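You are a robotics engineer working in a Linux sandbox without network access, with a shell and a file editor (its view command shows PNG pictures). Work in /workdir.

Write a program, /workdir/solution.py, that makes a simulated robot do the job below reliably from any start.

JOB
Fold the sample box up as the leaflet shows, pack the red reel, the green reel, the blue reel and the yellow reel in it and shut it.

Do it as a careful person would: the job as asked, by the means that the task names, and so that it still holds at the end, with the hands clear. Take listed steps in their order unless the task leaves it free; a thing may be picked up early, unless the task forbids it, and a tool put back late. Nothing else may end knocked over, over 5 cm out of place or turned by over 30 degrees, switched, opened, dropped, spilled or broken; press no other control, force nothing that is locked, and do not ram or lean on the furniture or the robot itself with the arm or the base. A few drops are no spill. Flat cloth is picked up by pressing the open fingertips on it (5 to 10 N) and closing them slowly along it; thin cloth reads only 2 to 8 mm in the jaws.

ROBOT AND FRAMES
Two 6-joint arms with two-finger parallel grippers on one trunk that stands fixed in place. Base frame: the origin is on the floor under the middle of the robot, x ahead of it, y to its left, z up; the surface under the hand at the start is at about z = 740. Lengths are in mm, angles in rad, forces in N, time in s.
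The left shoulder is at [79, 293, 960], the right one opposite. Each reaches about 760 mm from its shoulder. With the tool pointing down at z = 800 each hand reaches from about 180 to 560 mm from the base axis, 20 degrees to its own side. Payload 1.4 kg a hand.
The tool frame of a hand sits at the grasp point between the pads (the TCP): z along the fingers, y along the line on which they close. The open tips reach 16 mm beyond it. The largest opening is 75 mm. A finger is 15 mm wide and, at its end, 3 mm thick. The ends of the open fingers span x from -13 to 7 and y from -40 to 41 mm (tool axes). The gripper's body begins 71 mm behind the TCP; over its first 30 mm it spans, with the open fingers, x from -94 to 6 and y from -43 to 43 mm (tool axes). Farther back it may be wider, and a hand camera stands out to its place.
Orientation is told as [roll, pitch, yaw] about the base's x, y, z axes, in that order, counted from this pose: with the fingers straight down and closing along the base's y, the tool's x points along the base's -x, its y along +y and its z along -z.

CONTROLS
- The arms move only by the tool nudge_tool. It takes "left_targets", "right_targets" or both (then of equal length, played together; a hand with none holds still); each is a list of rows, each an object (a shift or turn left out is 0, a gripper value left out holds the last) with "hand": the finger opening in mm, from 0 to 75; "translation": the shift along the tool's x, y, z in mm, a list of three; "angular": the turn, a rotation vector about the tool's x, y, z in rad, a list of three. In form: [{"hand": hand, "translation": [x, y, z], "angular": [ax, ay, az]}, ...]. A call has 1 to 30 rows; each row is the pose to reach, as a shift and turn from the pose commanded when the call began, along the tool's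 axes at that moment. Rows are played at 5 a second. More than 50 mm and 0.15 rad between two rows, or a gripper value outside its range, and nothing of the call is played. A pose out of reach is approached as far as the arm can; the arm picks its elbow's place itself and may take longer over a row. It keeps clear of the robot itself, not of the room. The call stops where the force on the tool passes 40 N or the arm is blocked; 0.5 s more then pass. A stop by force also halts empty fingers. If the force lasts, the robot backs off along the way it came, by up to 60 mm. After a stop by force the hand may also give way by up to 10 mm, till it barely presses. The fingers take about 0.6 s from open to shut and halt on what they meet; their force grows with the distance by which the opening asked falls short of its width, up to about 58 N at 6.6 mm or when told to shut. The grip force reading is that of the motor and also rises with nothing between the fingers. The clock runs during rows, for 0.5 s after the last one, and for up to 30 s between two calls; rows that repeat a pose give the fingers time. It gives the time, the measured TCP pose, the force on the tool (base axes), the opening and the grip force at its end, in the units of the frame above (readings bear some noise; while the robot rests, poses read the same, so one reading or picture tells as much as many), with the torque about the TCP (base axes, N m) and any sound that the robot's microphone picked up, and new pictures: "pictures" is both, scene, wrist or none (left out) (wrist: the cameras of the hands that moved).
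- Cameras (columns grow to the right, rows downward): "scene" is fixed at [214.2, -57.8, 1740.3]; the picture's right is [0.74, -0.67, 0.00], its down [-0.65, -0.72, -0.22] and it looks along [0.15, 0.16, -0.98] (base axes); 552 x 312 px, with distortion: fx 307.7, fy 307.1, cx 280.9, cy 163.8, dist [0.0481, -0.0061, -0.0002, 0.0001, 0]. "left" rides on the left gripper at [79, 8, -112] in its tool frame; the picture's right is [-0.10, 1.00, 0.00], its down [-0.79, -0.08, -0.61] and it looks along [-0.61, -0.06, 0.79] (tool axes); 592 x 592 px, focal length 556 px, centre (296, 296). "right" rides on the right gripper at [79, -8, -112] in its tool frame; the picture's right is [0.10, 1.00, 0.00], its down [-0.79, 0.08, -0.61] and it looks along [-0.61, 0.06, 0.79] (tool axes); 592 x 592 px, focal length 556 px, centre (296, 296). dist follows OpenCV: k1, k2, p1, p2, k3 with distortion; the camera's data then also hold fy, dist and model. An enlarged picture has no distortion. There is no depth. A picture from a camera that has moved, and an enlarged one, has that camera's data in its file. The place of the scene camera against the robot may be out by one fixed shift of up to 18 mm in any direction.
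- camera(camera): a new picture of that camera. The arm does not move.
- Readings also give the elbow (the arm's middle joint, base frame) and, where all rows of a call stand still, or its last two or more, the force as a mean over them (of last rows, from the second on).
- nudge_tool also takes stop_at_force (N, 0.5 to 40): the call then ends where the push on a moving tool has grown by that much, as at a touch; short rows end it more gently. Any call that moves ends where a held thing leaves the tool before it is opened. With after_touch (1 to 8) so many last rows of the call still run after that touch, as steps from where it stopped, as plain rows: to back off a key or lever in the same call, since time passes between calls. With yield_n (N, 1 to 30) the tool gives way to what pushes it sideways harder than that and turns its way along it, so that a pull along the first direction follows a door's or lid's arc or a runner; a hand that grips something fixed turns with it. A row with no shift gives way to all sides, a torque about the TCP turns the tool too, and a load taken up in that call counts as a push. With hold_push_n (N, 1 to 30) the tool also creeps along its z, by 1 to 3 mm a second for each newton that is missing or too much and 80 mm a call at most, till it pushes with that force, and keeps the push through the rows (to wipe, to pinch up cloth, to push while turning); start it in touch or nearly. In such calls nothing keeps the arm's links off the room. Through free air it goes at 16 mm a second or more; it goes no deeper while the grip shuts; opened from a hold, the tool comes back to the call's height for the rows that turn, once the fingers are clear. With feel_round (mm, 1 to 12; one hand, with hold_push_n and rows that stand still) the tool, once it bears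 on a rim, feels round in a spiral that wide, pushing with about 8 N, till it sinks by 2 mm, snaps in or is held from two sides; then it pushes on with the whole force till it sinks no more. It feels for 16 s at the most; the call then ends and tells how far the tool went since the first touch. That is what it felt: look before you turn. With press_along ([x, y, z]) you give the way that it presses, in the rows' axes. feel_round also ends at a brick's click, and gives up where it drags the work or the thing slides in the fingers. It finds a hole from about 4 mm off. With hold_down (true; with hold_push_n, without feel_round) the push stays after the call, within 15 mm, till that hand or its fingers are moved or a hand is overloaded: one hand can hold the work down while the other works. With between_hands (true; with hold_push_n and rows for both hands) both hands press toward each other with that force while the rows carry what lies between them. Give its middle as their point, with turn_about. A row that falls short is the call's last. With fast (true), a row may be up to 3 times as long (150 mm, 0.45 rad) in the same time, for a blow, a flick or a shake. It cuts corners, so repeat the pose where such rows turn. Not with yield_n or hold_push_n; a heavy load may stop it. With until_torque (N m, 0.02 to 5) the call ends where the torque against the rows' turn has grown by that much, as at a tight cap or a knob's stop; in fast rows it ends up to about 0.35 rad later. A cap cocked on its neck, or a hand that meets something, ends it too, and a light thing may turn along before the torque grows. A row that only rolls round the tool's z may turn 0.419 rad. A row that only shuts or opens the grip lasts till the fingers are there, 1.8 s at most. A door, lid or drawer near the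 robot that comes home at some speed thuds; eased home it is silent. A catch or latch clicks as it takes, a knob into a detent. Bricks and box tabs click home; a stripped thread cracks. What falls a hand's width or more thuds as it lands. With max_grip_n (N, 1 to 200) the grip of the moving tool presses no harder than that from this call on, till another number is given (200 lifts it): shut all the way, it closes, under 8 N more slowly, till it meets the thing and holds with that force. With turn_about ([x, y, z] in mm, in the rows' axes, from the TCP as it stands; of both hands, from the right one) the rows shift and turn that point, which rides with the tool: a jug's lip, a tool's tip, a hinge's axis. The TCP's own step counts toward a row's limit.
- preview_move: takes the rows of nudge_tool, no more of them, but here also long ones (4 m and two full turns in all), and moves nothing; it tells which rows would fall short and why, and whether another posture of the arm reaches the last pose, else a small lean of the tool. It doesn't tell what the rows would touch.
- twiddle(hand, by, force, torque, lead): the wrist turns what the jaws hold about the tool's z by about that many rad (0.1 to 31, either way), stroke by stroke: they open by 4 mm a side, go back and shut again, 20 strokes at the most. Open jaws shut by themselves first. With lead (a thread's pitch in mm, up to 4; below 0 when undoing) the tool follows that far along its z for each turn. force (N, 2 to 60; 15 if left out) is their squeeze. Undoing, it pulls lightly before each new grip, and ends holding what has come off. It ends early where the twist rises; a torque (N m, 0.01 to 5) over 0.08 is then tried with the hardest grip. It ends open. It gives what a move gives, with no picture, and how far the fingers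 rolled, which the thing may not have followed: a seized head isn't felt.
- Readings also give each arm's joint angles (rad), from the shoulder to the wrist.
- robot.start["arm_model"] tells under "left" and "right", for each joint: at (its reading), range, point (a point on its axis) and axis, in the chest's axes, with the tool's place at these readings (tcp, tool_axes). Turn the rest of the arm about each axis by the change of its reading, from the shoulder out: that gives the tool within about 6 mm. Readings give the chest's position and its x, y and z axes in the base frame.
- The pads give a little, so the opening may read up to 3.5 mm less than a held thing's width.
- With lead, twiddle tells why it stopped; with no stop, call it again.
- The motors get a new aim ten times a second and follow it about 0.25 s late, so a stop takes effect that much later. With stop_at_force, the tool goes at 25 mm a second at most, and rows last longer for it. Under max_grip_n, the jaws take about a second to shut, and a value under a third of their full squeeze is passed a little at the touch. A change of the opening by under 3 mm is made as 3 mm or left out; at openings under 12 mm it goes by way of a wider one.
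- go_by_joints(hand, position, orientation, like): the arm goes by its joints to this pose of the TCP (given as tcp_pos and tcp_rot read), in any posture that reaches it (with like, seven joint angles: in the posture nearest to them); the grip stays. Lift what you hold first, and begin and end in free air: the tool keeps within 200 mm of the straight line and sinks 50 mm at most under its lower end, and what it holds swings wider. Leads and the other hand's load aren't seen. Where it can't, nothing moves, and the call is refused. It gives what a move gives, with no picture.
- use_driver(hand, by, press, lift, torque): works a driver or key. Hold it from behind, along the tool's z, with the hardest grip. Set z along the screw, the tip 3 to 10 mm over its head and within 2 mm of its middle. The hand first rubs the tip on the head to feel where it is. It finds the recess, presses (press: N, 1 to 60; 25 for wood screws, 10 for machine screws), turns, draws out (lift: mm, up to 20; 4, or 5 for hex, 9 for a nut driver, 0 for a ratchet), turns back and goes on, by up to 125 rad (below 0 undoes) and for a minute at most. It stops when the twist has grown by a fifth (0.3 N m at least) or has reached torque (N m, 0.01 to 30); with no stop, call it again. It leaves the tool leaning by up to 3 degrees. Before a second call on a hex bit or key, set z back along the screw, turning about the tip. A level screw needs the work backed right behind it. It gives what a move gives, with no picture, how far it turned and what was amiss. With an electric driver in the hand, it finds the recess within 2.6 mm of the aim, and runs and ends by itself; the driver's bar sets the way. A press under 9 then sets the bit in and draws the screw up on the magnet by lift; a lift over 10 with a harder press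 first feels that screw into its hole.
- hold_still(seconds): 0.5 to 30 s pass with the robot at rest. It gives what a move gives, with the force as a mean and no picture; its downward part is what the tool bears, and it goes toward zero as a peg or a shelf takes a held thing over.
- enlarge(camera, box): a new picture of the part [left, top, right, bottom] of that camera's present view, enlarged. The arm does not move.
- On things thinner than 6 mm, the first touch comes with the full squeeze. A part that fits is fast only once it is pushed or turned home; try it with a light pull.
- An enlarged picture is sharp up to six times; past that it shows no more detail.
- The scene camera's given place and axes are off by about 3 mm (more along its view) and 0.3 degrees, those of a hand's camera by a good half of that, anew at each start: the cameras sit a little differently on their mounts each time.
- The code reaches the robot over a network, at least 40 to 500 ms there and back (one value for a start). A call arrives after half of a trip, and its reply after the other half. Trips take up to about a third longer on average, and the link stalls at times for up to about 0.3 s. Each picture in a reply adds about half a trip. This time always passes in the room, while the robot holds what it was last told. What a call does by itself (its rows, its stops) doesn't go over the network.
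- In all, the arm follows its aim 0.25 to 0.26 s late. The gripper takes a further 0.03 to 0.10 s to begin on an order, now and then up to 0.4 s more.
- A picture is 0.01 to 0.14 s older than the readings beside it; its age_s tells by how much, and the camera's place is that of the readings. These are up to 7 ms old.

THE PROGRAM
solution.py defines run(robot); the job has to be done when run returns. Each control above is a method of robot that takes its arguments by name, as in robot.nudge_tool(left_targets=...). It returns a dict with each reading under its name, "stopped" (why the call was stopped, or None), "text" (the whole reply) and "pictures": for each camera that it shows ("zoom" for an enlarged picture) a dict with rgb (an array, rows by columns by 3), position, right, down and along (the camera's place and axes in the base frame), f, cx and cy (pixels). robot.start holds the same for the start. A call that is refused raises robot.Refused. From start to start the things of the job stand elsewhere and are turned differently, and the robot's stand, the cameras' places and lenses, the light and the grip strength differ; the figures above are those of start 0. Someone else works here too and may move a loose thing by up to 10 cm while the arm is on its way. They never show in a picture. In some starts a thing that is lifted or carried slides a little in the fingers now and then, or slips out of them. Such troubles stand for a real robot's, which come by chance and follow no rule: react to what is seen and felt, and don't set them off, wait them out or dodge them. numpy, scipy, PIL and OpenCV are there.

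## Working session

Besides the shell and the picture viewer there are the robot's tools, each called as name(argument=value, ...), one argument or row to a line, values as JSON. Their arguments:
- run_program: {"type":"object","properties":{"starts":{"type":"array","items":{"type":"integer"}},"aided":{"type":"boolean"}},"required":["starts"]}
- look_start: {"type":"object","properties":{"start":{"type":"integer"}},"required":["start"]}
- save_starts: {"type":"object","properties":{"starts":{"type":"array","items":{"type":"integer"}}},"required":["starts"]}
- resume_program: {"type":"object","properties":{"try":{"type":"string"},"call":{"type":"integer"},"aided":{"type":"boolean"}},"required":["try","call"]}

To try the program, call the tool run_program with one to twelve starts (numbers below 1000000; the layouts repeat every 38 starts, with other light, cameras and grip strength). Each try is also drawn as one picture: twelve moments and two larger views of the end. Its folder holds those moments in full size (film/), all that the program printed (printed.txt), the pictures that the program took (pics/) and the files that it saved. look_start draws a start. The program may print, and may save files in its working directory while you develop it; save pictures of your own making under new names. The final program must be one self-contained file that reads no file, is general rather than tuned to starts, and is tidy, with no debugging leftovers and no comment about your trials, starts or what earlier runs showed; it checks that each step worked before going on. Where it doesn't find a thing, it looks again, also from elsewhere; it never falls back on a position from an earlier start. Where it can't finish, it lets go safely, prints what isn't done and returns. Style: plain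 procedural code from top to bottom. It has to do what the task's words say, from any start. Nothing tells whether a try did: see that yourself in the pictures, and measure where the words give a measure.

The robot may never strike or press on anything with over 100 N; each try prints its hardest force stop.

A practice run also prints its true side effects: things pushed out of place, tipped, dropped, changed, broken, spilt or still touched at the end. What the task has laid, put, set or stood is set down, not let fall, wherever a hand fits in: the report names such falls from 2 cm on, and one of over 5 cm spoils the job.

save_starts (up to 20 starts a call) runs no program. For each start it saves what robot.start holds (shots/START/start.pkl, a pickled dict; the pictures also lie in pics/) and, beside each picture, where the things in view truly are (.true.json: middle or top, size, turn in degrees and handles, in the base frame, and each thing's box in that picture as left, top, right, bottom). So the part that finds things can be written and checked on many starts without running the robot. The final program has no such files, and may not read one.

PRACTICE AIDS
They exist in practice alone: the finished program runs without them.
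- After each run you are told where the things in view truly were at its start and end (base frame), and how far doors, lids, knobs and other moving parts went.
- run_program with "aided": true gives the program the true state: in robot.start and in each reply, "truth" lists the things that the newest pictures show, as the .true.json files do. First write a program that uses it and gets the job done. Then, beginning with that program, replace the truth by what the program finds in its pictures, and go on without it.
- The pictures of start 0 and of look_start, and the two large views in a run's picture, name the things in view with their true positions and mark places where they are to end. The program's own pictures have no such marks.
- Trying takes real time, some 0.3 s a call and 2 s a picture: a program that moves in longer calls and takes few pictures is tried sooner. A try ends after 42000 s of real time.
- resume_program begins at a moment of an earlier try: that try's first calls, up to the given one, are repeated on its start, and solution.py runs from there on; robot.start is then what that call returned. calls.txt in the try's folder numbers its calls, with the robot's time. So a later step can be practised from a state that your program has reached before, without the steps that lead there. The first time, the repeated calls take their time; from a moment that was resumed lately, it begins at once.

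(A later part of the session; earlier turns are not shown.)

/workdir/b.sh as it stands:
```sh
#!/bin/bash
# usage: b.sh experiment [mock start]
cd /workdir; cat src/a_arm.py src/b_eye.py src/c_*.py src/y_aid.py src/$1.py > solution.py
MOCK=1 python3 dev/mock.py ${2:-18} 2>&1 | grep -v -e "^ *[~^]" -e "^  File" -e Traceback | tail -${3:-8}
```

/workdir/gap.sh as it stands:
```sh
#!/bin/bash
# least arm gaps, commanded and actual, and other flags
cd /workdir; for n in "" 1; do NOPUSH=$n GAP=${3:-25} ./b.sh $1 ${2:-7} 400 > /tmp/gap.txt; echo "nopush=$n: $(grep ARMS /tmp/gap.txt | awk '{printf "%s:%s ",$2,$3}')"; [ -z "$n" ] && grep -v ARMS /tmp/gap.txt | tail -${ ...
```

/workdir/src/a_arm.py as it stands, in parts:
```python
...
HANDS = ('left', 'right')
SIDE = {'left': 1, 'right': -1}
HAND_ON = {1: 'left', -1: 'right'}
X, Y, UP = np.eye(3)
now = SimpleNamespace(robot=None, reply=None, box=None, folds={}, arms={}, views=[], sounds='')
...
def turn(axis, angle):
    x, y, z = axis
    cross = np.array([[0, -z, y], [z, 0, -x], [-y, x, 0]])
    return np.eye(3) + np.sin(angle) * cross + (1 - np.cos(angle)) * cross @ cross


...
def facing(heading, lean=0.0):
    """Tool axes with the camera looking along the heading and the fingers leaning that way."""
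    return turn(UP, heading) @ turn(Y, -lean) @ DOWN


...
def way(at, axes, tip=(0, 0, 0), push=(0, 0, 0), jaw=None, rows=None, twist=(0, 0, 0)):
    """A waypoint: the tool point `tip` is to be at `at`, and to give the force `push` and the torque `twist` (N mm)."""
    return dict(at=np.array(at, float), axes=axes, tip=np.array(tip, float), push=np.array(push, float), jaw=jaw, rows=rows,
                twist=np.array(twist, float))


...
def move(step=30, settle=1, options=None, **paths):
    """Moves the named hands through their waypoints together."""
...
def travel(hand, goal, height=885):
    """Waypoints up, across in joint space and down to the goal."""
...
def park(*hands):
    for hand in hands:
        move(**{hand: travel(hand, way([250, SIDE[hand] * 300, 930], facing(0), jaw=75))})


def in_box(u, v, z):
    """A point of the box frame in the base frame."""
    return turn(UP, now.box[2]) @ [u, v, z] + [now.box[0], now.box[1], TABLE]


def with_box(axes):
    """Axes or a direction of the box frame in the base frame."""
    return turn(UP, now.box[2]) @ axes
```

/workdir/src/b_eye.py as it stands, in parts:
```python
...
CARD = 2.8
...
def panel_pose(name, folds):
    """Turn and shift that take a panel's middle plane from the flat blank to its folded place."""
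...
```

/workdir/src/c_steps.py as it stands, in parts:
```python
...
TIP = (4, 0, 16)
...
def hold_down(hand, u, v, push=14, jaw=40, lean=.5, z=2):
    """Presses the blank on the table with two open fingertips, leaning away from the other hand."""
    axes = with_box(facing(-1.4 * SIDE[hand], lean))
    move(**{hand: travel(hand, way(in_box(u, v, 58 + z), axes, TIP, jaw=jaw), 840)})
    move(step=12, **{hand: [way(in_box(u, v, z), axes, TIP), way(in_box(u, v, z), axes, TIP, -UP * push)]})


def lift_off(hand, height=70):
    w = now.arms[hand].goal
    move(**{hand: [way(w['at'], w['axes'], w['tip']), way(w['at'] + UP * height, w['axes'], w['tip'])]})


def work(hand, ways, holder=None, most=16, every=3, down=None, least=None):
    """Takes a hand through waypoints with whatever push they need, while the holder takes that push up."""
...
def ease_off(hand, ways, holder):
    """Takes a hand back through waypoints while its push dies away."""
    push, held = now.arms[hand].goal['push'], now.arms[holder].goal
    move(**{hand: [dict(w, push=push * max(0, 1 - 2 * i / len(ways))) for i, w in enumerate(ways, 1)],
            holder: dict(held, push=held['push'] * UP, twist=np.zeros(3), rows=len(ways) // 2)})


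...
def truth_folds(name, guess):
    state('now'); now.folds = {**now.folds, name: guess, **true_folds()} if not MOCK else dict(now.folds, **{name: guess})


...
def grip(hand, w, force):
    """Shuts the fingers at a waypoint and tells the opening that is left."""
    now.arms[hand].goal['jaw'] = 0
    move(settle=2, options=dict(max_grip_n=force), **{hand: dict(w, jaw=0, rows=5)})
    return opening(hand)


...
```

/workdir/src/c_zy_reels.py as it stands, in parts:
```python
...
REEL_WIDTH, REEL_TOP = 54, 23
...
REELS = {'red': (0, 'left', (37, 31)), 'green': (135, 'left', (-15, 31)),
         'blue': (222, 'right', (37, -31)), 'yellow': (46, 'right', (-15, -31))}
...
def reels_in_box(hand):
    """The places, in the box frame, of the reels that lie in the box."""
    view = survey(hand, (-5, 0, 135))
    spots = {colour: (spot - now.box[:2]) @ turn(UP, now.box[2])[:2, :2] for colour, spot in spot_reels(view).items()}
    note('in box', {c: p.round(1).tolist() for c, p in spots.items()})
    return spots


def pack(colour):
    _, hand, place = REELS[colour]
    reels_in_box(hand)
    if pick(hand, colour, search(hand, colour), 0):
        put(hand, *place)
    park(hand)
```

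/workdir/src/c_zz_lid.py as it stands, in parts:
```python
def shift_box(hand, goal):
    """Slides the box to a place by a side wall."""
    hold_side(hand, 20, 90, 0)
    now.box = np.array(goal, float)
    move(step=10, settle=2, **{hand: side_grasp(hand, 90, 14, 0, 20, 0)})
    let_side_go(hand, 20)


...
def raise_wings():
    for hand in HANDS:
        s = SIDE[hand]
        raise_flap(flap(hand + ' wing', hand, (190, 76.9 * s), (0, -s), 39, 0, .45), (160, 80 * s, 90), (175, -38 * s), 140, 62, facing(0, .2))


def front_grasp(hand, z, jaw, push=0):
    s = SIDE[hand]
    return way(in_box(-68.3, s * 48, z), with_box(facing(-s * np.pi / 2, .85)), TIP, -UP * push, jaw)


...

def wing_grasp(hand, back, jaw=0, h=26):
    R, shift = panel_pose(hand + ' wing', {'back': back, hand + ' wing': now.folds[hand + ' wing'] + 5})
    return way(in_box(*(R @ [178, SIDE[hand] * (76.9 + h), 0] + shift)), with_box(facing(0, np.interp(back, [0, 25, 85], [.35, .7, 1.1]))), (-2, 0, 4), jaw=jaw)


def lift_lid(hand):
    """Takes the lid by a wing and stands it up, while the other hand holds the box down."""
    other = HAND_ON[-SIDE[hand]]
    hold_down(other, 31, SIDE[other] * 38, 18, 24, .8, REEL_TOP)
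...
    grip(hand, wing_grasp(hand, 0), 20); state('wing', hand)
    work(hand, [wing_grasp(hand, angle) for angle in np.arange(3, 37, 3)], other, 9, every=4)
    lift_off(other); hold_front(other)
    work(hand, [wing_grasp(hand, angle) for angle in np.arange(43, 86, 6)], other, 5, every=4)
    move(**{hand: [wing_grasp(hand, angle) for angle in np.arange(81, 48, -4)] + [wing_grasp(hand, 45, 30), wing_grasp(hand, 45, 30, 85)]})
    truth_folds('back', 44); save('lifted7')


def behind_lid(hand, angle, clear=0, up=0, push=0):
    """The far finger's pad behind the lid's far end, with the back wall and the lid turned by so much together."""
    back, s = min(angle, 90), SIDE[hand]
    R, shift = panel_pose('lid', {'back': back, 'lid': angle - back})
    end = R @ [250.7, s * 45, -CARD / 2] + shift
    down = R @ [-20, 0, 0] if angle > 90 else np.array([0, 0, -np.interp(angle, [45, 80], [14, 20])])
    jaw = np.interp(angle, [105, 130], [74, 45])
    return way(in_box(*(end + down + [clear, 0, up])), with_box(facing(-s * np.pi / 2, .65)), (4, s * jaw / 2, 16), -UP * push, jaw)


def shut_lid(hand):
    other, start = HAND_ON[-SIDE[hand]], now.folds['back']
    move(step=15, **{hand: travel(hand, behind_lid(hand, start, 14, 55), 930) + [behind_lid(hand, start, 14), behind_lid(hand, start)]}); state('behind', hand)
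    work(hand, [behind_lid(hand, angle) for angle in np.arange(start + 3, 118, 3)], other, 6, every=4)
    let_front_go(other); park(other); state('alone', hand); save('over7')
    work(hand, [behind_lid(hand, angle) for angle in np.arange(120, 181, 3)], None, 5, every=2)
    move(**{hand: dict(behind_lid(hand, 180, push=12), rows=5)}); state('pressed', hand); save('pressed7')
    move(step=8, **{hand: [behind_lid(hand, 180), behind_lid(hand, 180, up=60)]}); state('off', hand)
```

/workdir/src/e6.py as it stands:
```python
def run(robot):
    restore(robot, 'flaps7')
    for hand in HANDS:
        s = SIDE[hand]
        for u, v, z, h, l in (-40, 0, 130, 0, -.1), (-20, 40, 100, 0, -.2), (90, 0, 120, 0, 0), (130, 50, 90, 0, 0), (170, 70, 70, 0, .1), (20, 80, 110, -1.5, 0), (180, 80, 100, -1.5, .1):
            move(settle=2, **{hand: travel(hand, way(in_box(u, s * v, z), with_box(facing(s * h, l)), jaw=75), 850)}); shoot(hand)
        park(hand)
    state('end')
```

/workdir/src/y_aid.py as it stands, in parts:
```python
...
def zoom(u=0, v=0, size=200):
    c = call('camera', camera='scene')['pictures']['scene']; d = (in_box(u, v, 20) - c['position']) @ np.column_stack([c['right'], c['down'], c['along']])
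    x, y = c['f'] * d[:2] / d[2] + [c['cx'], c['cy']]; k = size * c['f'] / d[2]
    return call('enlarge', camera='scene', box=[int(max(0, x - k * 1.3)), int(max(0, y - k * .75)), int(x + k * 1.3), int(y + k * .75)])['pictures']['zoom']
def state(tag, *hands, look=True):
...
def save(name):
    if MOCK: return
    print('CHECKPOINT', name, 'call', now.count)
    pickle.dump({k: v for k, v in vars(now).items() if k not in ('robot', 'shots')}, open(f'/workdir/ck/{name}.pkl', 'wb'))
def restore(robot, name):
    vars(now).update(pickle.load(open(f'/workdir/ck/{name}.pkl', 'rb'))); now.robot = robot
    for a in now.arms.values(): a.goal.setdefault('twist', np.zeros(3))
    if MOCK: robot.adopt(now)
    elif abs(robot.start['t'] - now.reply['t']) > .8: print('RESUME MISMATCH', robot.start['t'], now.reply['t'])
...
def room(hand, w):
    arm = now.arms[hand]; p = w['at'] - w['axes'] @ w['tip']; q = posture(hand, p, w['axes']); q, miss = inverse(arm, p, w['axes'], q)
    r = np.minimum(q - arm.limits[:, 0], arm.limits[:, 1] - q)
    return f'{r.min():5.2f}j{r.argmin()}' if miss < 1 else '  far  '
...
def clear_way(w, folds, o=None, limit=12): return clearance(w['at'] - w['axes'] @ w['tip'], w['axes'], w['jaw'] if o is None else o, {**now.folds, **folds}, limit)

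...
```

```bash
cd /workdir; cat > src/e5.py <<'E'
def run(robot):
    restore(robot, 'lifted7'); now.folds['back'] = 33; now.box = now.box + [6, 3, 0]
    shut_lid('left'); park('left'); zoom(); state('end')
E
sed -i 's/for angle in np.arange(start + 3, 118, 3)\], other, 6, every=4)/for angle in np.arange(start + 3, 118, 3)], other, 6, every=9)/' src/c_zz_lid.py
./b.sh e5 7 3
```

```text
    move(step=15, **{hand: travel(hand, behind_lid(hand, start, 14, 55), 930) + [behind_lid(hand, start, 14), behind_lid(hand, start)]}); state('behind', hand)
    raise Trouble(f'the {hand} hand cannot reach {min(plan, key=lambda row: row.room).goal["at"].round()}')
<run_path>.Trouble: the left hand cannot reach [593.  46. 879.]
```

resume_program(
  try="085_start7",
  call=529,
  aided=true,
)

```text
start 7: the program crashed; ended at 1056 s after 0 calls; force stops 0; side effects: sample box front is still touched; sample box inner is still touched; picture: runs/086_start7/film.png
truly, at the start (base frame, mm): sample box middle [306.0, -21.0, 741.0], turned -90.0 degrees; reel middle [336.0, 304.0, 754.0], turned 93.0 degrees; sample box inside top [307.0, -21.0, 743.0], turned -90.0 degrees; reel middle [246.0, 299.0, 754.0], turned 93.0 degrees; reel middle [303.0, -382.0, 754.0], turned -19.0 degrees; reel middle [332.0, -297.0, 754.0], turned -19.0 degrees; sample box left side middle [305.0, 85.0, 741.0], turned to -0.0 degrees (shut 90.0, open 0.0); sample box right back ear middle [401.0, -126.0, 741.0], turned to 0.0 degrees (shut 90.0, open 0.0); sample box right side middle [306.0, -126.0, 741.0], turned to -0.0 degrees (shut 90.0, open 0.0); sample box left back ear middle [400.0, 85.0, 741.0], turned to 0.0 degrees (shut 90.0, open 0.0); sample box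 left front ear middle [207.0, 84.0, 741.0], turned to -0.0 degrees (shut 90.0, open 0.0); sample box back wall middle [401.0, -20.0, 741.0], turned to -0.0 degrees (shut 90.0, open 0.0); sample box right lid wing middle [495.0, -115.0, 741.0], turned to 0.0 degrees (shut 90.0, open 0.0); sample box right front ear middle [209.0, -127.0, 741.0], turned to -0.0 degrees (shut 90.0, open 0.0); sample box front wall middle [210.0, -21.0, 741.0], turned to -0.0 degrees (shut 90.0, open 0.0); second sample tray middle [318.0, -340.0, 746.0], turned -19.0 degrees
truly, at the end (base frame, mm): sample box middle [347.0, 6.0, 742.0], turned -90.0 degrees; reel middle [383.0, 39.0, 753.0], turned 92.0 degrees; sample box inside top [349.0, 6.0, 743.0], turned -90.0 degrees; reel middle [328.0, 40.0, 753.0], turned -177.0 degrees; reel middle [388.0, -27.0, 753.0], turned 39.0 degrees; reel middle [335.0, -24.0, 753.0], turned -17.0 degrees; sample box right front ear middle [279.0, -47.0, 766.0], turned to 89.6 degrees (shut 90.0, open 0.0); sample box wall top middle [279.0, 6.0, 790.0], turned to 80.7 degrees (shut 90.0, open 0.0); sample box inner wall middle [282.0, 6.0, 767.0], turned to 99.8 degrees (shut 90.0, open 0.0); sample box front wall middle [276.0, 6.0, 766.0], turned to 89.6 degrees (shut 90.0, open 0.0); sample box right side middle [348.0, -76.0, 766.0], turned to 89.0 degrees (shut 90.0, open 0.0); sample box left lid wing middle [507.0, 88.0, 820.0], turned to 74.1 degrees (shut 90.0, open 0.0); sample box left back ear middle [414.0, 61.0, 766.0], turned to 93.3 degrees (shut 90.0, open 0.0); sample box right back ear middle [416.0, -49.0, 766.0], turned to 89.0 degrees (shut 90.0, open 0.0); sample box left side middle [347.0, 88.0, 766.0], turned to 89.3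 degrees (shut 90.0, open 0.0); sample box lid middle [515.0, 7.0, 804.0], turned to 5.1 degrees (shut 90.0, open 0.0)
truly, parts that move: sample box left side turns from 90 (shut) to 0 (open) degrees: -0 at the start, -0 to 89.4 on the way, 89.3 at the end; sample box right back ear turns from 90 (shut) to 0 (open) degrees: 0 at the start, 0 to 94.6 on the way, 89 at the end; sample box right side turns from 90 (shut) to 0 (open) degrees: -0 at the start, -0 to 89.8 on the way, 89 at the end; sample box left back ear turns from 90 (shut) to 0 (open) degrees: 0 at the start, 0 to 94.8 on the way, 93.3 at the end; sample box left front ear turns from 90 (shut) to 0 (open) degrees: -0 at the start, -0 to -0 on the way, -0 at the end; sample box back wall turns from 90 (shut) to 0 (open) degrees: -0 at the start, -0.2 to 82.6 on the way, 30.3 at the end; sample box right lid wing turns from 90 (shut) to 0 (open) degrees: 0 at the start, 0 to 133.9 on the way, 75.9 at the end; sample box right front ear turns from 90 (shut) to 0 (open) degrees: -0 at the start, -0 to 89.6 on the way, 89.6 at the end
RESUME MISMATCH 1055.7 1053.1
Traceback (most recent call last):
  File "solution.py", line 1273, in run
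    shut_lid('left'); park('left'); zoom(); state('end')
    ~~~~~~~~^^^^^^^^
  File "solution.py", line 1138, in shut_lid
    move(step=15, **{hand: travel(hand, behind_lid(hand, start, 14, 55), 930) + [behind_lid(hand, start, 14), behind_lid(hand, start)]}); state('behind', hand)
    ~~~~^^^^^^^^^^^^^^^^^^^^^^^^^^^^^^^^^^^^^^^^^^^^^^^^^^^^^^^^^^^^^^^^^^^^^^^^^^^^^^^^^^^^^^^^^^^^^^^^^^^^^^^^^^^^^^^^^^^^^^^^^^^^^^^^
  File "solution.py", line 204, in move
    raise Trouble(f'the {hand} hand cannot reach {min(plan, key=lambda row: row.room).goal["at"].round()}')
<run_path>.Trouble: the left hand cannot reach [593.  46. 879.]
```

```bash
cd /workdir; grep -n -E "105[0-9]\.[0-9]" runs/085_start7/calls.txt | cut -c1-100; cat > /tmp/e.py <<'E'
def run(robot):
    restore(robot, 'lifted7'); now.folds['back'] = 31; now.box = now.box + [6, 3, 0]
    for lean in .5,.65,.8,.95,1.1:
      for head in -1.57,-1.3,-1.0:
        w=behind_lid('left',35,14,30); print(lean,head,[room('left',dict(behind_lid('left',35,c,up),axes=facing(head,lean))) for c,up in ((0,0),(14,0),(14,30),(14,55))])
E
cp /tmp/e.py src/e6.py; ./b.sh e6 7 20
```

```text
528:528 1053.1 s nudge_tool
529:529 1053.3 s camera
0.5 -1.57 [' 0.40j3', ' 0.17j3', '  far  ', '  far  ']
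0.5 -1.3 [' 0.63j3', ' 0.54j3', ' 0.40j3', '  far  ']
0.5 -1.0 [' 0.77j3', ' 0.70j3', ' 0.58j3', ' 0.44j3']
0.65 -1.57 [' 0.57j3', ' 0.48j3', ' 0.35j3', ' 0.13j3']
0.65 -1.3 [' 0.87j3', ' 0.81j3', ' 0.71j3', ' 0.61j3']
0.65 -1.0 [' 1.07j3', ' 1.02j3', ' 0.92j3', ' 0.83j3']
0.8 -1.57 [' 0.73j3', ' 0.65j3', ' 0.54j3', ' 0.44j3']
0.8 -1.3 [' 0.91j4', ' 0.91j4', ' 0.91j4', ' 0.88j3']
0.8 -1.0 [' 1.13j4', ' 1.12j4', ' 1.12j4', ' 1.12j4']
0.95 -1.57 [' 0.63j4', ' 0.63j4', ' 0.63j4', ' 0.62j3']
0.95 -1.3 [' 0.79j4', ' 0.78j4', ' 0.78j4', ' 0.78j4']
0.95 -1.0 [' 1.05j4', ' 1.04j4', ' 1.04j4', ' 1.04j4']
1.1 -1.57 [' 0.48j4', ' 0.48j4', ' 0.48j4', ' 0.48j4']
1.1 -1.3 [' 0.67j4', ' 0.67j4', ' 0.67j4', ' 0.67j4']
1.1 -1.0 [' 0.98j4', ' 0.97j4', ' 0.97j4', ' 0.97j4']
mock ok 0 calls
```

```bash
cd /workdir; sed -i 's/with_box(facing(-s \* np.pi \/ 2, .65)), (4, s \* jaw/with_box(facing(-s * np.pi \/ 2, np.interp(angle, [30, 70], [.85, .65]))), (4, s * jaw/; s/behind_lid(hand, start, 14, 55), 930)/behind_lid(hand, start, 14, 50), 915)/' src/c_zz_lid.py; ./b.sh e5 7 3
```

```text
mock ok 59 calls
```

resume_program(
  try="085_start7",
  call=529,
  aided=true,
)

```text
start 7: the program crashed; ended at 1111 s after 45 calls; force stops 0; side effects: sample box lid is still touched; sample box flap is still touched; picture: runs/087_start7/film.png
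truly, at the start (base frame, mm): sample box middle [306.0, -21.0, 741.0], turned -90.0 degrees; reel middle [336.0, 304.0, 754.0], turned 93.0 degrees; sample box inside top [307.0, -21.0, 743.0], turned -90.0 degrees; reel middle [246.0, 299.0, 754.0], turned 93.0 degrees; reel middle [303.0, -382.0, 754.0], turned -19.0 degrees; reel middle [332.0, -297.0, 754.0], turned -19.0 degrees; sample box left side middle [305.0, 85.0, 741.0], turned to -0.0 degrees (shut 90.0, open 0.0); sample box right back ear middle [401.0, -126.0, 741.0], turned to 0.0 degrees (shut 90.0, open 0.0); sample box right side middle [306.0, -126.0, 741.0], turned to -0.0 degrees (shut 90.0, open 0.0); sample box left back ear middle [400.0, 85.0, 741.0], turned to 0.0 degrees (shut 90.0, open 0.0); sample box left front ear middle [207.0, 84.0, 741.0], turned to -0.0 degrees (shut 90.0, open 0.0); sample box back wall middle [401.0, -20.0, 741.0], turned to -0.0 degrees (shut 90.0, open 0.0); sample box right lid wing middle [495.0, -115.0, 741.0], turned to 0.0 degrees (shut 90.0, open 0.0); sample box right front ear middle [209.0, -127.0, 741.0], turned to -0.0 degrees (shut 90.0, open 0.0); sample box front wall middle [210.0, -21.0, 741.0], turned to -0.0 degrees (shut 90.0, open 0.0); second sample tray middle [318.0, -340.0, 746.0], turned -19.0 degrees
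truly, at the end (base frame, mm): sample box middle [329.0, 1.0, 741.0], turned -85.0 degrees; reel middle [363.0, 38.0, 753.0], turned 96.0 degrees; sample box inside top [330.0, 2.0, 743.0], turned -85.0 degrees; reel middle [308.0, 35.0, 753.0], turned -173.0 degrees; reel middle [370.0, -28.0, 753.0], turned 43.0 degrees; reel middle [317.0, -29.0, 753.0], turned -12.0 degrees; sample box lid flap middle [346.0, 3.0, 909.0], turned to 100.0 degrees (shut 90.0, open 0.0); sample box left lid wing middle [357.0, 86.0, 852.0], turned to 74.1 degrees (shut 90.0, open 0.0); sample box lid middle [382.0, 6.0, 854.0], turned to 16.5 degrees (shut 90.0, open 0.0); sample box left side middle [322.0, 83.0, 766.0], turned to 89.3 degrees (shut 90.0, open 0.0); sample box right lid wing middle [371.0, -77.0, 851.0], turned to 75.9 degrees (shut 90.0, open 0.0); sample box wall top middle [260.0, -4.0, 790.0], turned to 80.6 degrees (shut 90.0, open 0.0); sample box back wall middle [400.0, 8.0, 766.0], turned to 89.7 degrees (shut 90.0, open 0.0); sample box front wall middle [257.0, -5.0, 766.0], turned to 89.5 degrees (shut 90.0, open 0.0); sample box right side middle [336.0, -80.0, 766.0], turned to 89.0 degrees (shut 90.0, open 0.0); second sample tray middle [318.0, -340.0, 746.0], turned -19.0 degrees
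truly, parts that move: sample box left side turns from 90 (shut) to 0 (open) degrees: -0 at the start, -0 to 89.3 on the way, 89.3 at the end; sample box right back ear turns from 90 (shut) to 0 (open) degrees: 0 at the start, 0 to 90.1 on the way, 90.1 at the end; sample box right side turns from 90 (shut) to 0 (open) degrees: -0 at the start, -0 to 89 on the way, 89 at the end; sample box left back ear turns from 90 (shut) to 0 (open) degrees: 0 at the start, 0 to 93.3 on the way, 92.1 at the end; sample box left front ear turns from 90 (shut) to 0 (open) degrees: -0 at the start, -0 to -0 on the way, -0 at the end; sample box back wall turns from 90 (shut) to 0 (open) degrees: -0 at the start, -0 to 89.7 on the way, 89.7 at the end; sample box right lid wing turns from 90 (shut) to 0 (open) degrees: 0 at the start, 0 to 75.9 on the way, 75.9 at the end; sample box right front ear turns from 90 (shut) to 0 (open) degrees: -0 at the start, -0 to 89.6 on the way, 89.6 at the end
RESUME MISMATCH 1055.7 1053.1
behind #532 l e[-4,3,-13] F[8,0,-1] o74.5 g0 | 347,6,741 y0 t0 back=30 inner=100 lbe=93 rfe=90 top=81 
w [217.  45.  92.] [-0.5  0.5  1.7] #534 l e[1,1,6] F[8,0,0] o74.5 g0 | 347,6,742 y0 t0  
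w [154.  45. 143.] [-0.1 -0.4  0.2] #544 l e[-1,1,-1] F[2,0,-1] o74.5 g0 | 347,6,742 y0 t0 lid=10 
w [ 73.  45. 161.] [-0.8  0.   0.2] #554 l e[-1,0,0] F[5,-1,0] o74.5 g0 | 347,6,742 y0 t0 lid=14 
w [ 22.  45. 149.] [-0.7 -0.5 -0.9] #564 l e[2,0,1] F[2,1,0] o59.7 g1 | 347,6,742 y0 t0 lid=22 
alone #568 l e[2,1,1] F[2,0,0] o59.7 g0 | 345,6,741 y2 t0  
CHECKPOINT over7 call 568
w [ 17.  45. 146.] [-0.8 -0.7 -1.1] #570 l e[3,0,1] F[7,-2,1] o57.0 g0 | 342,6,741 y2 t0  
w [  7.  45. 140.] [-1.  -0.8 -1.3] #573 l e[6,-2,7] F[4,-1,2] o47.9 g3 | 331,3,741 y5 t0 lid=20 tuck=93 
   TEXT 574 ['stopped in row 2 (left hand): the held thing left the tool; the commanded pose is now the measured one']
Traceback (most recent call last):
  File "solution.py", line 1273, in run
    shut_lid('left'); park('left'); zoom(); state('end')
    ~~~~~~~~^^^^^^^^
  File "solution.py", line 1141, in shut_lid
    work(hand, [behind_lid(hand, angle) for angle in np.arange(120, 181, 3)], None, 5, every=2)
    ~~~~^^^^^^^^^^^^^^^^^^^^^^^^^^^^^^^^^^^^^^^^^^^^^^^^^^^^^^^^^^^^^^^^^^^^^^^^^^^^^^^^^^^^^^^
  File "solution.py", line 717, in work
    move(**paths)
    ~~~~^^^^^^^^^
  File "solution.py", line 212, in move
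    play({hand: path[first:first + 30] for hand, path in fine.items()}, options or {})
    ~~~~^^^^^^^^^^^^^^^^^^^^^^^^^^^^^^^^^^^^^^^^^^^^^^^^^^^^^^^^^^^^^^^^^^^^^^^^^^^^^^
  File "solution.py", line 229, in play
    raise Trouble(f"a move was cut short: {reply['stopped'] or 'out of reach'}")
<run_path>.Trouble: a move was cut short: stopped in row 2 (left hand): the held thing left the tool; the commanded pose is now the measured one
```

```bash
cd /workdir; cat > src/e6.py <<'E'
def run(robot):
    restore(robot, 'lifted7'); now.folds.update({'left wing': 90, 'right wing': 90, 'tuck': 90})
    f = lambda d, *k: {n: v for n, v in d.items() if n not in ('front', 'top', 'inner', 'right front ear') + k}
    for v, z, lean, roll in (48, 35, .85, 0), (56, 37, .85, 0), (54, 39, .95, 0), (48, 35, .85, .2), (48, 35, .85, -.2), (56, 37, .85, .2):
        w = way(in_box(-68.3, -v, z), with_box(turn(Y, roll) @ facing(np.pi / 2, lean)), TIP)
        print(v, z, lean, roll, room('right', w))
        for a in 25, 35, 45, 55: print('   ', a, f(clear_way(w, {'back': 90, 'lid': a}, 9, 14)))
    for b in 70, 80, 90: print(b, clear_way(way(in_box(-18, -36, 23), with_box(facing(1.4, .8)), TIP), {'back': b, 'lid': 0}, 24))
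E
./b.sh e6 7 40
```

```text
48 35 0.85 0  0.51j2
    25 {'tuck': '5@[-82,-43,-62]', 'right side': '9@[7,-9,-18]', 'right wing': '4@[-60,-65,-80]'}
    35 {'lid': '4@[-60,-65,-80]', 'tuck': '-1@[-64,-38,-62]', 'right side': '9@[7,-9,-18]', 'right wing': '-0@[-41,-43,-62]'}
    45 {'lid': '3@[-58,-43,-75]', 'tuck': '-1@[-64,-43,-62]', 'right side': '9@[7,-9,-18]', 'right wing': '3@[-35,-43,-62]'}
    55 {'lid': '-1@[-46,-33,-62]', 'tuck': '-1@[-51,-26,-42]', 'right side': '9@[7,-9,-18]', 'right wing': '-0@[-15,-25,-38]'}
56 37 0.85 0  0.49j2
    25 {'tuck': '5@[-82,-43,-62]', 'right side': '5@[7,-4,-10]', 'right wing': '10@[-60,-65,-80]'}
    35 {'lid': '10@[-60,-65,-80]', 'tuck': '1@[-70,-43,-62]', 'right side': '5@[7,-4,-10]', 'right wing': '4@[-46,-43,-62]'}
    45 {'lid': '3@[-64,-43,-62]', 'tuck': '-1@[-59,-25,-38]', 'right side': '5@[7,-4,-10]', 'right wing': '4@[-30,-27,-46]'}
    55 {'lid': '1@[-48,-30,-56]', 'tuck': '-1@[-50,-25,-40]', 'right side': '5@[7,-4,-10]', 'right wing': '3@[-13,-23,-32]'}
54 39 0.95 0  0.44j2
    25 {'tuck': '6@[-82,-43,-62]', 'right side': '5@[7,-10,-12]', 'right wing': '13@[-64,-43,-62]'}
    35 {'tuck': '4@[-69,-28,-48]', 'right side': '5@[7,-10,-12]', 'right wing': '9@[-52,-43,-62]'}
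    45 {'lid': '3@[-64,-43,-62]', 'tuck': '-1@[-57,-24,-36]', 'right side': '5@[7,-10,-12]', 'right wing': '6@[-38,-25,-40]'}
    55 {'lid': '4@[-56,-28,-48]', 'tuck': '-1@[-40,-11,-18]', 'right side': '5@[7,-10,-12]', 'right wing': '2@[-21,-21,-28]'}
48 35 0.85 0.2  0.67j2
    25 {'lid': '13@[-60,-65,-80]', 'tuck': '-1@[-94,-38,-75]', 'right side': '6@[7,-19,-20]', 'right wing': '-0@[-60,-38,-80]'}
    35 {'lid': '-1@[-88,-43,-75]', 'tuck': '-1@[-76,-28,-75]', 'right side': '6@[7,-19,-20]', 'right wing': '-1@[-41,-43,-62]'}
    45 {'lid': '-1@[-78,-31,-58]', 'tuck': '-1@[-72,-17,-52]', 'right side': '6@[7,-19,-20]', 'right wing': '-1@[-35,-30,-56]'}
    55 {'lid': '-1@[-48,-30,-56]', 'tuck': '-1@[-57,-8,-36]', 'right side': '6@[7,-19,-20]', 'right wing': '-1@[-16,-25,-40]'}
48 35 0.85 -0.2  0.36j2
    25 {'right side': '9@[7,-4,-18]'}
    35 {'tuck': '9@[-52,-43,-62]', 'right side': '9@[7,-4,-18]'}
    45 {'tuck': '7@[-43,-28,-48]', 'right side': '9@[7,-4,-18]'}
    55 {'lid': '7@[-35,-43,-62]', 'tuck': '-1@[-31,-21,-28]', 'right side': '9@[7,-4,-18]', 'right wing': '9@[-4,-25,-38]'}
56 37 0.85 0.2  0.66j2
    25 {'tuck': '-1@[-94,-28,-62]', 'right side': '3@[7,-16,-12]', 'right wing': '0@[-70,-43,-75]'}
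    35 {'lid': '-0@[-94,-43,-62]', 'tuck': '-1@[-88,-38,-75]', 'right side': '3@[7,-16,-12]', 'right wing': '-1@[-51,-32,-60]'}
    45 {'lid': '-1@[-70,-33,-62]', 'tuck': '-1@[-71,-16,-50]', 'right side': '3@[7,-16,-12]', 'right wing': '-1@[-51,-32,-60]'}
    55 {'lid': '-1@[-63,-22,-42]', 'tuck': '-1@[-45,-4,-34]', 'right side': '3@[7,-16,-12]', 'right wing': '-1@[-26,-25,-38]'}
70 {'top': '11@[7,32,-38]', 'inner': '10@[7,31,-34]', 'right side': '7@[7,-30,-30]'}
80 {'top': '11@[7,32,-38]', 'inner': '10@[7,31,-34]', 'right side': '7@[7,-30,-30]'}
90 {'top': '11@[7,32,-38]', 'inner': '10@[7,31,-34]', 'right side': '7@[7,-30,-30]', 'right wing': '5@[-60,-65,-80]'}
mock ok 0 calls
```

```bash
cd /workdir; python3 - <<'E'
s=open('src/c_zz_lid.py').read()
s=s.replace("(175, -38 * s), 140, 62, facing","(175, -38 * s), 170, 85, facing")
s=s[:s.index('def front_grasp')]+'''def wing_grasp(hand, back, jaw=0, h=26):
    R, shift = panel_pose(hand + ' wing', {'back': back, hand + ' wing': now.folds[hand + ' wing']})
    return way(in_box(*(R @ [178, SIDE[hand] * (76.9 + h), 0] + shift)), with_box(facing(0, np.interp(back, [0, 25, 85], [.35, .7, 1.1]))), (-2, 0, 4), jaw=jaw)


def lift_lid(hand):
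    """Takes the lid by a wing and stands it up, while the other hand holds the box down by a reel."""
    other = HAND_ON[-SIDE[hand]]
    hold_down(other, -16, SIDE[other] * 33, 18, 24, .8, REEL_TOP)
    move(**{hand: travel(hand, wing_grasp(hand, 0, 40, 80), 850)})
    move(step=12, **{hand: wing_grasp(hand, 0, 40)})
    grip(hand, wing_grasp(hand, 0), 20); state('wing', hand)
    work(hand, [wing_grasp(hand, angle) for angle in np.arange(4, 85, 4)], other, 9, every=5)
    ease_off(hand, [wing_grasp(hand, angle) for angle in np.arange(80, 44, -4)], other)
    move(**{hand: [wing_grasp(hand, 45, 30), wing_grasp(hand, 45, 30, 85)]})
    lift_off(other); park(*HANDS)
    truth_folds('back', 42); save('lifted7')


def behind_lid(hand, angle, clear=0, up=0, push=0, v=25):
    """The far finger's pad behind the lid's far end, with the back wall and the lid turned by so much together."""
    back, s = min(angle, 90), SIDE[hand]
    R, shift = panel_pose('lid', {'back': back, 'lid': angle - back})
    end = R @ [250.7, s * v, -CARD / 2] + shift
    down = R @ [-20, 0, 0] if angle > 90 else np.array([0, 0, -np.interp(angle, [45, 80], [14, 20])])
    axes = with_box(facing(-s * np.pi / 2, np.interp(angle, [30, 70], [.85, .65])))
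    return way(in_box(*(end + down + [clear, 0, up])), axes, (4, s * 37, 16), -UP * push, 74)


def before_front(hand, u, v, z, roll=-.35):
    """The shut fingers, leaning away from the lid, with their far side at a point."""
    s = SIDE[hand]
    return way(in_box(u, v, z), with_box(turn(Y, roll) @ facing(-s * np.pi / 2, .6)), (4, s * 3, 16), jaw=0)


def shut_lid(hand):
    other, start, s = HAND_ON[-SIDE[hand]], now.folds['back'], SIDE[hand]
    move(step=12, **{other: travel(other, before_front(other, -88, s * 15, 70), 850) + [before_front(other, -88, s * 15, 32), before_front(other, -75, s * 15, 32)]})
    move(step=15, **{hand: travel(hand, behind_lid(hand, start, 14, 50), 915) + [behind_lid(hand, start, 14), behind_lid(hand, start)]}); state('behind', hand, other)
    work(hand, [behind_lid(hand, angle) for angle in np.arange(start + 3, 130, 3)], None, 4, every=4)
    move(**{other: [before_front(other, -88, s * 15, 32), before_front(other, -88, -s * 50, 45)]}); state('alone', hand); save('over7')
    work(hand, [behind_lid(hand, angle, v=v) for angle, v in zip(np.linspace(132, 158, 10), np.linspace(25, 40, 10))], None, 4, every=3)
    move(step=8, **{other: [before_front(other, -85, -s * 45, 68), before_front(other, -56, -s * 45, 68)]}); state('guide', hand, other); save('guide7')
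    work(hand, [behind_lid(hand, angle, v=40) for angle in np.arange(160, 170, 3)], None, 4, every=1)
    move(step=8, **{other: [before_front(other, -85, -s * 45, 68)]}); park(other)
    work(hand, [behind_lid(hand, angle, v=40) for angle in np.arange(171, 181, 3)], None, 5, every=1)
    move(**{hand: dict(behind_lid(hand, 180, push=8, v=40), rows=5)}); state('pressed', hand); save('pressed7')
    move(step=8, **{hand: [behind_lid(hand, 180, v=40), behind_lid(hand, 180, up=60, v=40)]}); state('off', hand)
'''
open('src/c_zz_lid.py','w').write(s)
E
cat > src/e5.py <<'E'
def run(robot):
    restore(robot, 'tuck7'); raise_wings(); save('flaps7')
    shift_box('left', (350, 0, 0)); park('left')
    global note; note = lambda *a: None
    for colour in REELS: pack(colour)
    reels_in_box('left'); park('left'); save('packed7')
    lift_lid('left'); shut_lid('left'); park('left'); zoom(); state('end')
E
./gap.sh e5 7 25 12; ./b.sh e5 7 1
```

```text
nopush=: 11:10 12:14 42:25 58:10 59:11 89:21 209:25 210:20 211:14 212:9 213:4 214:-1 215:-6 216:-10 217:-11 218:-9 219:-11 220:-9 221:12 222:14 223:17 224:21 231:13 232:14 233:14 234:12 235:12 236:10 237:15 
mock ok 247 calls
nopush=1: 11:10 12:14 19:24 20:21 21:20 22:16 23:19 24:18 25:18 26:18 27:18 28:18 29:18 30:19 31:19 32:18 33:17 34:10 35:9 36:8 37:8 38:10 39:10 40:10 41:10 42:25 58:10 59:11 60:20 65:23 66:21 67:18 68:16 69:13 70:17 71:17 72:17 73:17 74:18 75:18 76:18 77:19 78:18 79:18 80:18 81:11 82:9 83:7 84:7 85:7 86:7 87:7 88:7 89:21 209:25 210:20 211:14 212:9 213:4 214:-1 215:-6 216:-10 217:-11 218:-9 219:-11 220:-9 221:12 222:14 223:17 224:21 231:13 232:14 233:14 234:12 235:12 236:10 237:15 
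mock ok 247 calls
```

```bash
cd /workdir; ./b.sh e5 7 400 | grep -E "ARMS (21[3-9]|220)" | cut -c1-220; sed -n 1,200p dev/mock.py | grep -n -i -A28 "def.*gap\|def boxes\|ARMS" | head -70
```

```text
   ARMS 213 4 [[343.0, 35.0, 914.0], [266.0, 14.0, 787.0]] ([(3, -84, 65, -62), (1, -86, -17, -3)], [279.0, 4.0, 1012.0])
   ARMS 214 -1 [[337.0, 35.0, 911.0], [266.0, 14.0, 787.0]] ([(3, -84, 65, -62), (1, -86, -17, -3)], [274.0, 4.0, 1010.0])
   ARMS 215 -6 [[332.0, 35.0, 909.0], [266.0, 14.0, 787.0]] ([(3, -84, 65, -62), (1, -86, -17, -3)], [268.0, 4.0, 1008.0])
   ARMS 216 -10 [[327.0, 35.0, 906.0], [266.0, 14.0, 787.0]] ([(3, -84, 65, -62), (1, -86, -17, -3)], [263.0, 4.0, 1005.0])
   ARMS 217 -11 [[322.0, 35.0, 903.0], [266.0, 14.0, 787.0]] ([(3, -84, 65, -62), (1, -86, -17, -3)], [258.0, 4.0, 1002.0])
   ARMS 218 -9 [[317.0, 35.0, 900.0], [266.0, 14.0, 787.0]] ([(3, -84, 65, -62), (1, -86, -17, -3)], [254.0, 4.0, 999.0])
   ARMS 219 -11 [[313.0, 35.0, 896.0], [266.0, 14.0, 787.0]] ([(3, -84, 65, -62), (1, -74, 11, -17)], [249.0, 4.0, 995.0])
   ARMS 220 -9 [[313.0, 35.0, 896.0], [250.0, 15.0, 793.0]] ([(3, -84, 65, -62), (1, -86, -17, -3)], [249.0, 4.0, 995.0])
44:        if g.min()<float(os.environ.get('GAP',10)):print('   ARMS',s.n,round(g.min()),[T[h][min(g.argmin(),len(T[h])-1)][1].round().tolist() for h in T],near(B,g.argmin()))
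45-        k=a.get('pictures');return s.out({'wrist':hs,'both':hs+['scene'],'scene':['scene']}.get(k,()))
46-    def go_by_joints(s,hand,position,orientation,like=None):
47-        s.pose[hand]=np.array(position),rpy(orientation);s.q[hand]=ik(s.m[hand],*s.pose[hand],s.q[hand],200)[0];return s.out()
48-    def adopt(s,now):
49-        s.r=dict(now.reply);s.truth=now.truth
50:        for h,a in now.arms.items():
51-            s.pose[h]=a.sent;s.q[h]=a.aim.copy();s.m[h]=dict(at=a.zero,lim=a.limits,pt=a.points,ax=a.axes,p=a.tcp,R=a.tool)
52-    def camera(s,camera):return s.out([camera])
53-    def enlarge(s,camera,box):return s.out(['zoom'])
54-    def hold_still(s,seconds):return s.out()
55-    def preview_move(s,**a):return s.out()
56-os.makedirs('/tmp/mock',exist_ok=True);os.chdir('/tmp/mock')
57-g=runpy.run_path('/workdir/solution.py');G=g['run'].__globals__
58-for k in():
59-    if k in G:G[k]=lambda *a,**k:None
60-m=Mock(int(sys.argv[1]));g['run'](m);print('mock ok',m.n,'calls')
```

```bash
cd /workdir; sed -i 's/facing(-s \* np.pi \/ 2, .6)), (4, s \* 3, 16)/facing(-s * np.pi \/ 2, .85)), (4, s * 3, 16)/; s/push=0, v=25/push=0, v=30/; s/np.linspace(25, 40, 10)/np.linspace(30, 40, 10)/' src/c_zz_lid.py;  ./b.sh e5 7 400 | grep -E "ARMS (19.|2..)|room|mock|Troub|SELF|self" | cut -c1-220; GAP=25 ./b.sh e5 7 400 | grep -E "ARMS (19.|2..)" | awk '{printf "%s:%s ",$2,$3}'
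```

```text
   ARMS 211 6 [[353.0, 40.0, 917.0], [267.0, 11.0, 785.0]] ([(3, -22, -25, 20), (3, -84, 65, -62)], [305.0, 11.0, 914.0])
   ARMS 212 2 [[348.0, 40.0, 915.0], [267.0, 11.0, 785.0]] ([(3, -22, -25, 20), (3, -84, 65, -62)], [299.0, 11.0, 912.0])
   ARMS 213 -1 [[343.0, 40.0, 914.0], [267.0, 11.0, 785.0]] ([(3, -22, -25, 20), (3, -84, 65, -62)], [294.0, 11.0, 910.0])
   ARMS 214 -2 [[337.0, 40.0, 911.0], [267.0, 11.0, 785.0]] ([(3, -22, -25, 20), (3, -84, 65, -62)], [289.0, 11.0, 908.0])
   ARMS 215 -1 [[332.0, 40.0, 909.0], [267.0, 11.0, 785.0]] ([(3, -22, -25, 20), (3, -84, 65, -62)], [283.0, 11.0, 905.0])
   ARMS 216 3 [[327.0, 40.0, 906.0], [267.0, 11.0, 785.0]] ([(3, -22, -25, 20), (3, -84, 65, -62)], [278.0, 11.0, 903.0])
   ARMS 217 7 [[322.0, 40.0, 903.0], [267.0, 11.0, 785.0]] ([(3, -22, -25, 20), (3, -84, 65, -62)], [273.0, 11.0, 900.0])
   ARMS 220 0 [[313.0, 40.0, 896.0], [254.0, -12.0, 796.0]] ([(3, -22, -25, 20), (3, -76, 39, -45)], [264.0, 11.0, 893.0])
mock ok 247 calls
208:21 209:16 210:11 211:6 212:2 213:-1 214:-2 215:-1 216:3 217:7 218:12 219:13 220:0 
```

```bash
cd /workdir; cp src/c_zz_lid.py /tmp/lid0.py; for c in ".7 -.55 74" ".75 -.6 62" ".7 -.45 62" ".6 -.6 62"; do set -- $c; sed "s/np.pi \/ 2, .85)), (4, s \* 3, 16)/np.pi \/ 2, $1)), (4, s * 3, 16)/; s/roll=-.35/roll=$2/; s/(4, s \* 37, 16), -UP \* push, 74/(4, s * $3 \/ 2, 16), -UP * push, $3/" /tmp/lid0.py > src/c_zz_lid.py; echo "$c: $(GAP=25 ./b.sh e5 7 400 | grep -E "ARMS (19.|2..)|room|Troub|elf" | awk '{printf "%s:%s ",$2,$3}')"; done; cp /tmp/lid0.py src/c_zz_lid.py; sed -n 30,44p dev/mock.py
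```

```text
.7 -.55 74: 214:25 215:21 216:19 217:17 218:17 219:17 220:7 231:24 235:23 236:23 237:21 
.75 -.6 62: 217:25 218:20 219:16 220:16 
.7 -.45 62: 215:24 216:21 217:17 218:14 219:11 220:7 231:21 234:24 235:22 236:24 237:19 
.6 -.6 62: 218:23 219:19 220:14 230:23 231:10 232:11 233:13 234:15 235:17 236:14 237:16 
                if e>1 or mg.min()<0:bad.add(f'limit j{mg.argmin()}' if mg.min()<0 else 'reach')
                o=w.get('hand',s.r[h+'_opening']);assert 0<=w.get('hand',0)<=75;o=69 if o==0 and s.r[h+'_opening']>=66 and p[2]<765 else max(o,2.5);s.r[h+'_opening']=o
                T[h].append((s.q[h],p,Rn,o));c=o/2+3.5;V=np.array([[7,c,16],[-8,c,16],[7,c+23,-60],[-80,c+23,-60],[-94,max(c+23,43),-75],[7,max(c+23,43),-100],[86,45,-108],[100,20,-125],[7,20,-100]])
                V=np.r_[V,V*[1,-1,1]]@Rn.T+p;t=np.linspace(0,1,12)[:,None,None];n=len(V)//2
                P=np.concatenate([(V[[i,i+n]]*t+V[[j,j+n]]*(1-t)).reshape(-1,3) for i,j in[(0,2),(1,3),(3,4),(2,5),(6,7),(6,8)]])
                z=P[(P[:,2]>775)&(P[:,2]<856),0]
                if len(z) and z.min()<166:gap,where=min((gap,where),(z.min()-164,p.round().tolist()));bad.add('platform')
            if bad:print('   MOCK',s.n,h,bad,round(gap),where or p.round())
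            s.pose[h]=last
        B=[]
        for h,t in T.items():
            t=t*(len(rows)//len(t));fs=[link_frames(s.m[h]['pt'],s.m[h]['ax'],s.m[h]['at'],*r[:3]) for r in t]
            B.append(balls(HAND,(np.array([[f[0] for f in g] for g in fs]),np.array([[f[1] for f in g] for g in fs])),np.array([r[3] for r in t]),h))
        g=gaps(*B)
        if g.min()<float(os.environ.get('GAP',10)):print('   ARMS',s.n,round(g.min()),[T[h][min(g.argmin(),len(T[h])-1)][1].round().tolist() for h in T],near(B,g.argmin()))
```

```bash
cd /workdir; set -- .75 -.6 62; sed "s/np.pi \/ 2, .85)), (4, s \* 3, 16)/np.pi \/ 2, $1)), (4, s * 3, 16)/; s/roll=-.35/roll=$2/; s/(4, s \* 37, 16), -UP \* push, 74/(4, s * 31, 16), -UP * push, $3/" /tmp/lid0.py > src/c_zz_lid.py; ./b.sh e5 7 8 | cut -c1-200
```

```text
   ARMS 11 10 [[443.0, 92.0, 825.0], [433.0, -35.0, 813.0]] ([(3, -84, 65, -62), (3, -84, 65, -62)], [493.0, 25.0, 913.0])
   ARMS 58 10 [[438.0, 39.0, 842.0], [446.0, -85.0, 825.0]] ([(3, -76, 39, -45), (3, -84, 65, -62)], [475.0, -2.0, 917.0])
   MOCK 188 right {'platform'} -22 [246.0, 8.0, 781.0]
   MOCK 220 right {'platform'} -1 [248.0, 13.0, 790.0]
mock ok 247 calls
```

```bash
cd /workdir; sed -i 's/np.pi \/ 2, .75)), (4, s \* 3, 16)/np.pi \/ 2, .68)), (4, s * 3, 16)/; s/roll=-.6/roll=-.52/; s/-88, s \* 15, 32/-83, s * 10, 36/g; s/-75, s \* 15, 32/-75, s * 10, 36/; s/-88, s \* 15, 70/-83, s * 10, 70/; s/before_front(other, -88, -s \* 50, 45)/before_front(other, -83, -s * 50, 40)/' src/c_zz_lid.py; sed -i 's/(350, 0, 0)/(356, 0, 0)/' src/e5.py;  GAP=25 ./b.sh e5 7 400 | grep -E "ARMS (19.|2..)|room|Troub|MOCK|mock" | awk '{printf "%s:%s:%s ",$2,$3,$5}'; ./b.sh e5 7 1
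```

```text
216:22:40.0, 217:18:40.0, 218:15:40.0, 219:13:40.0, 220:4:40.0, 231:21:50.0, 234:24:51.0, 235:21:51.0, 236:21:51.0, 237:19:51.0, ok:247: mock ok 247 calls
```

```bash
cd /workdir; sed -i 's/\[before_front(other, -83, s \* 10, 36), before_front(other, -83, -s \* 50, 40)\]/[before_front(other, -80, s * 5, 33), before_front(other, -83, -s * 50, 36)]/' src/c_zz_lid.py; GAP=25 ./b.sh e5 7 400 | grep -E "ARMS (22.)|room|Troub|MOCK|mock" | cut -c1-200; ./b.sh e5 7 1
```

```text
   ARMS 220 17 [[325.0, 40.0, 896.0], [260.0, -1.0, 782.0]] ([(3, -22, -25, 20), (3, -84, 65, -62)], [288.0, 10.0, 893.0])
mock ok 247 calls
mock ok 247 calls
```

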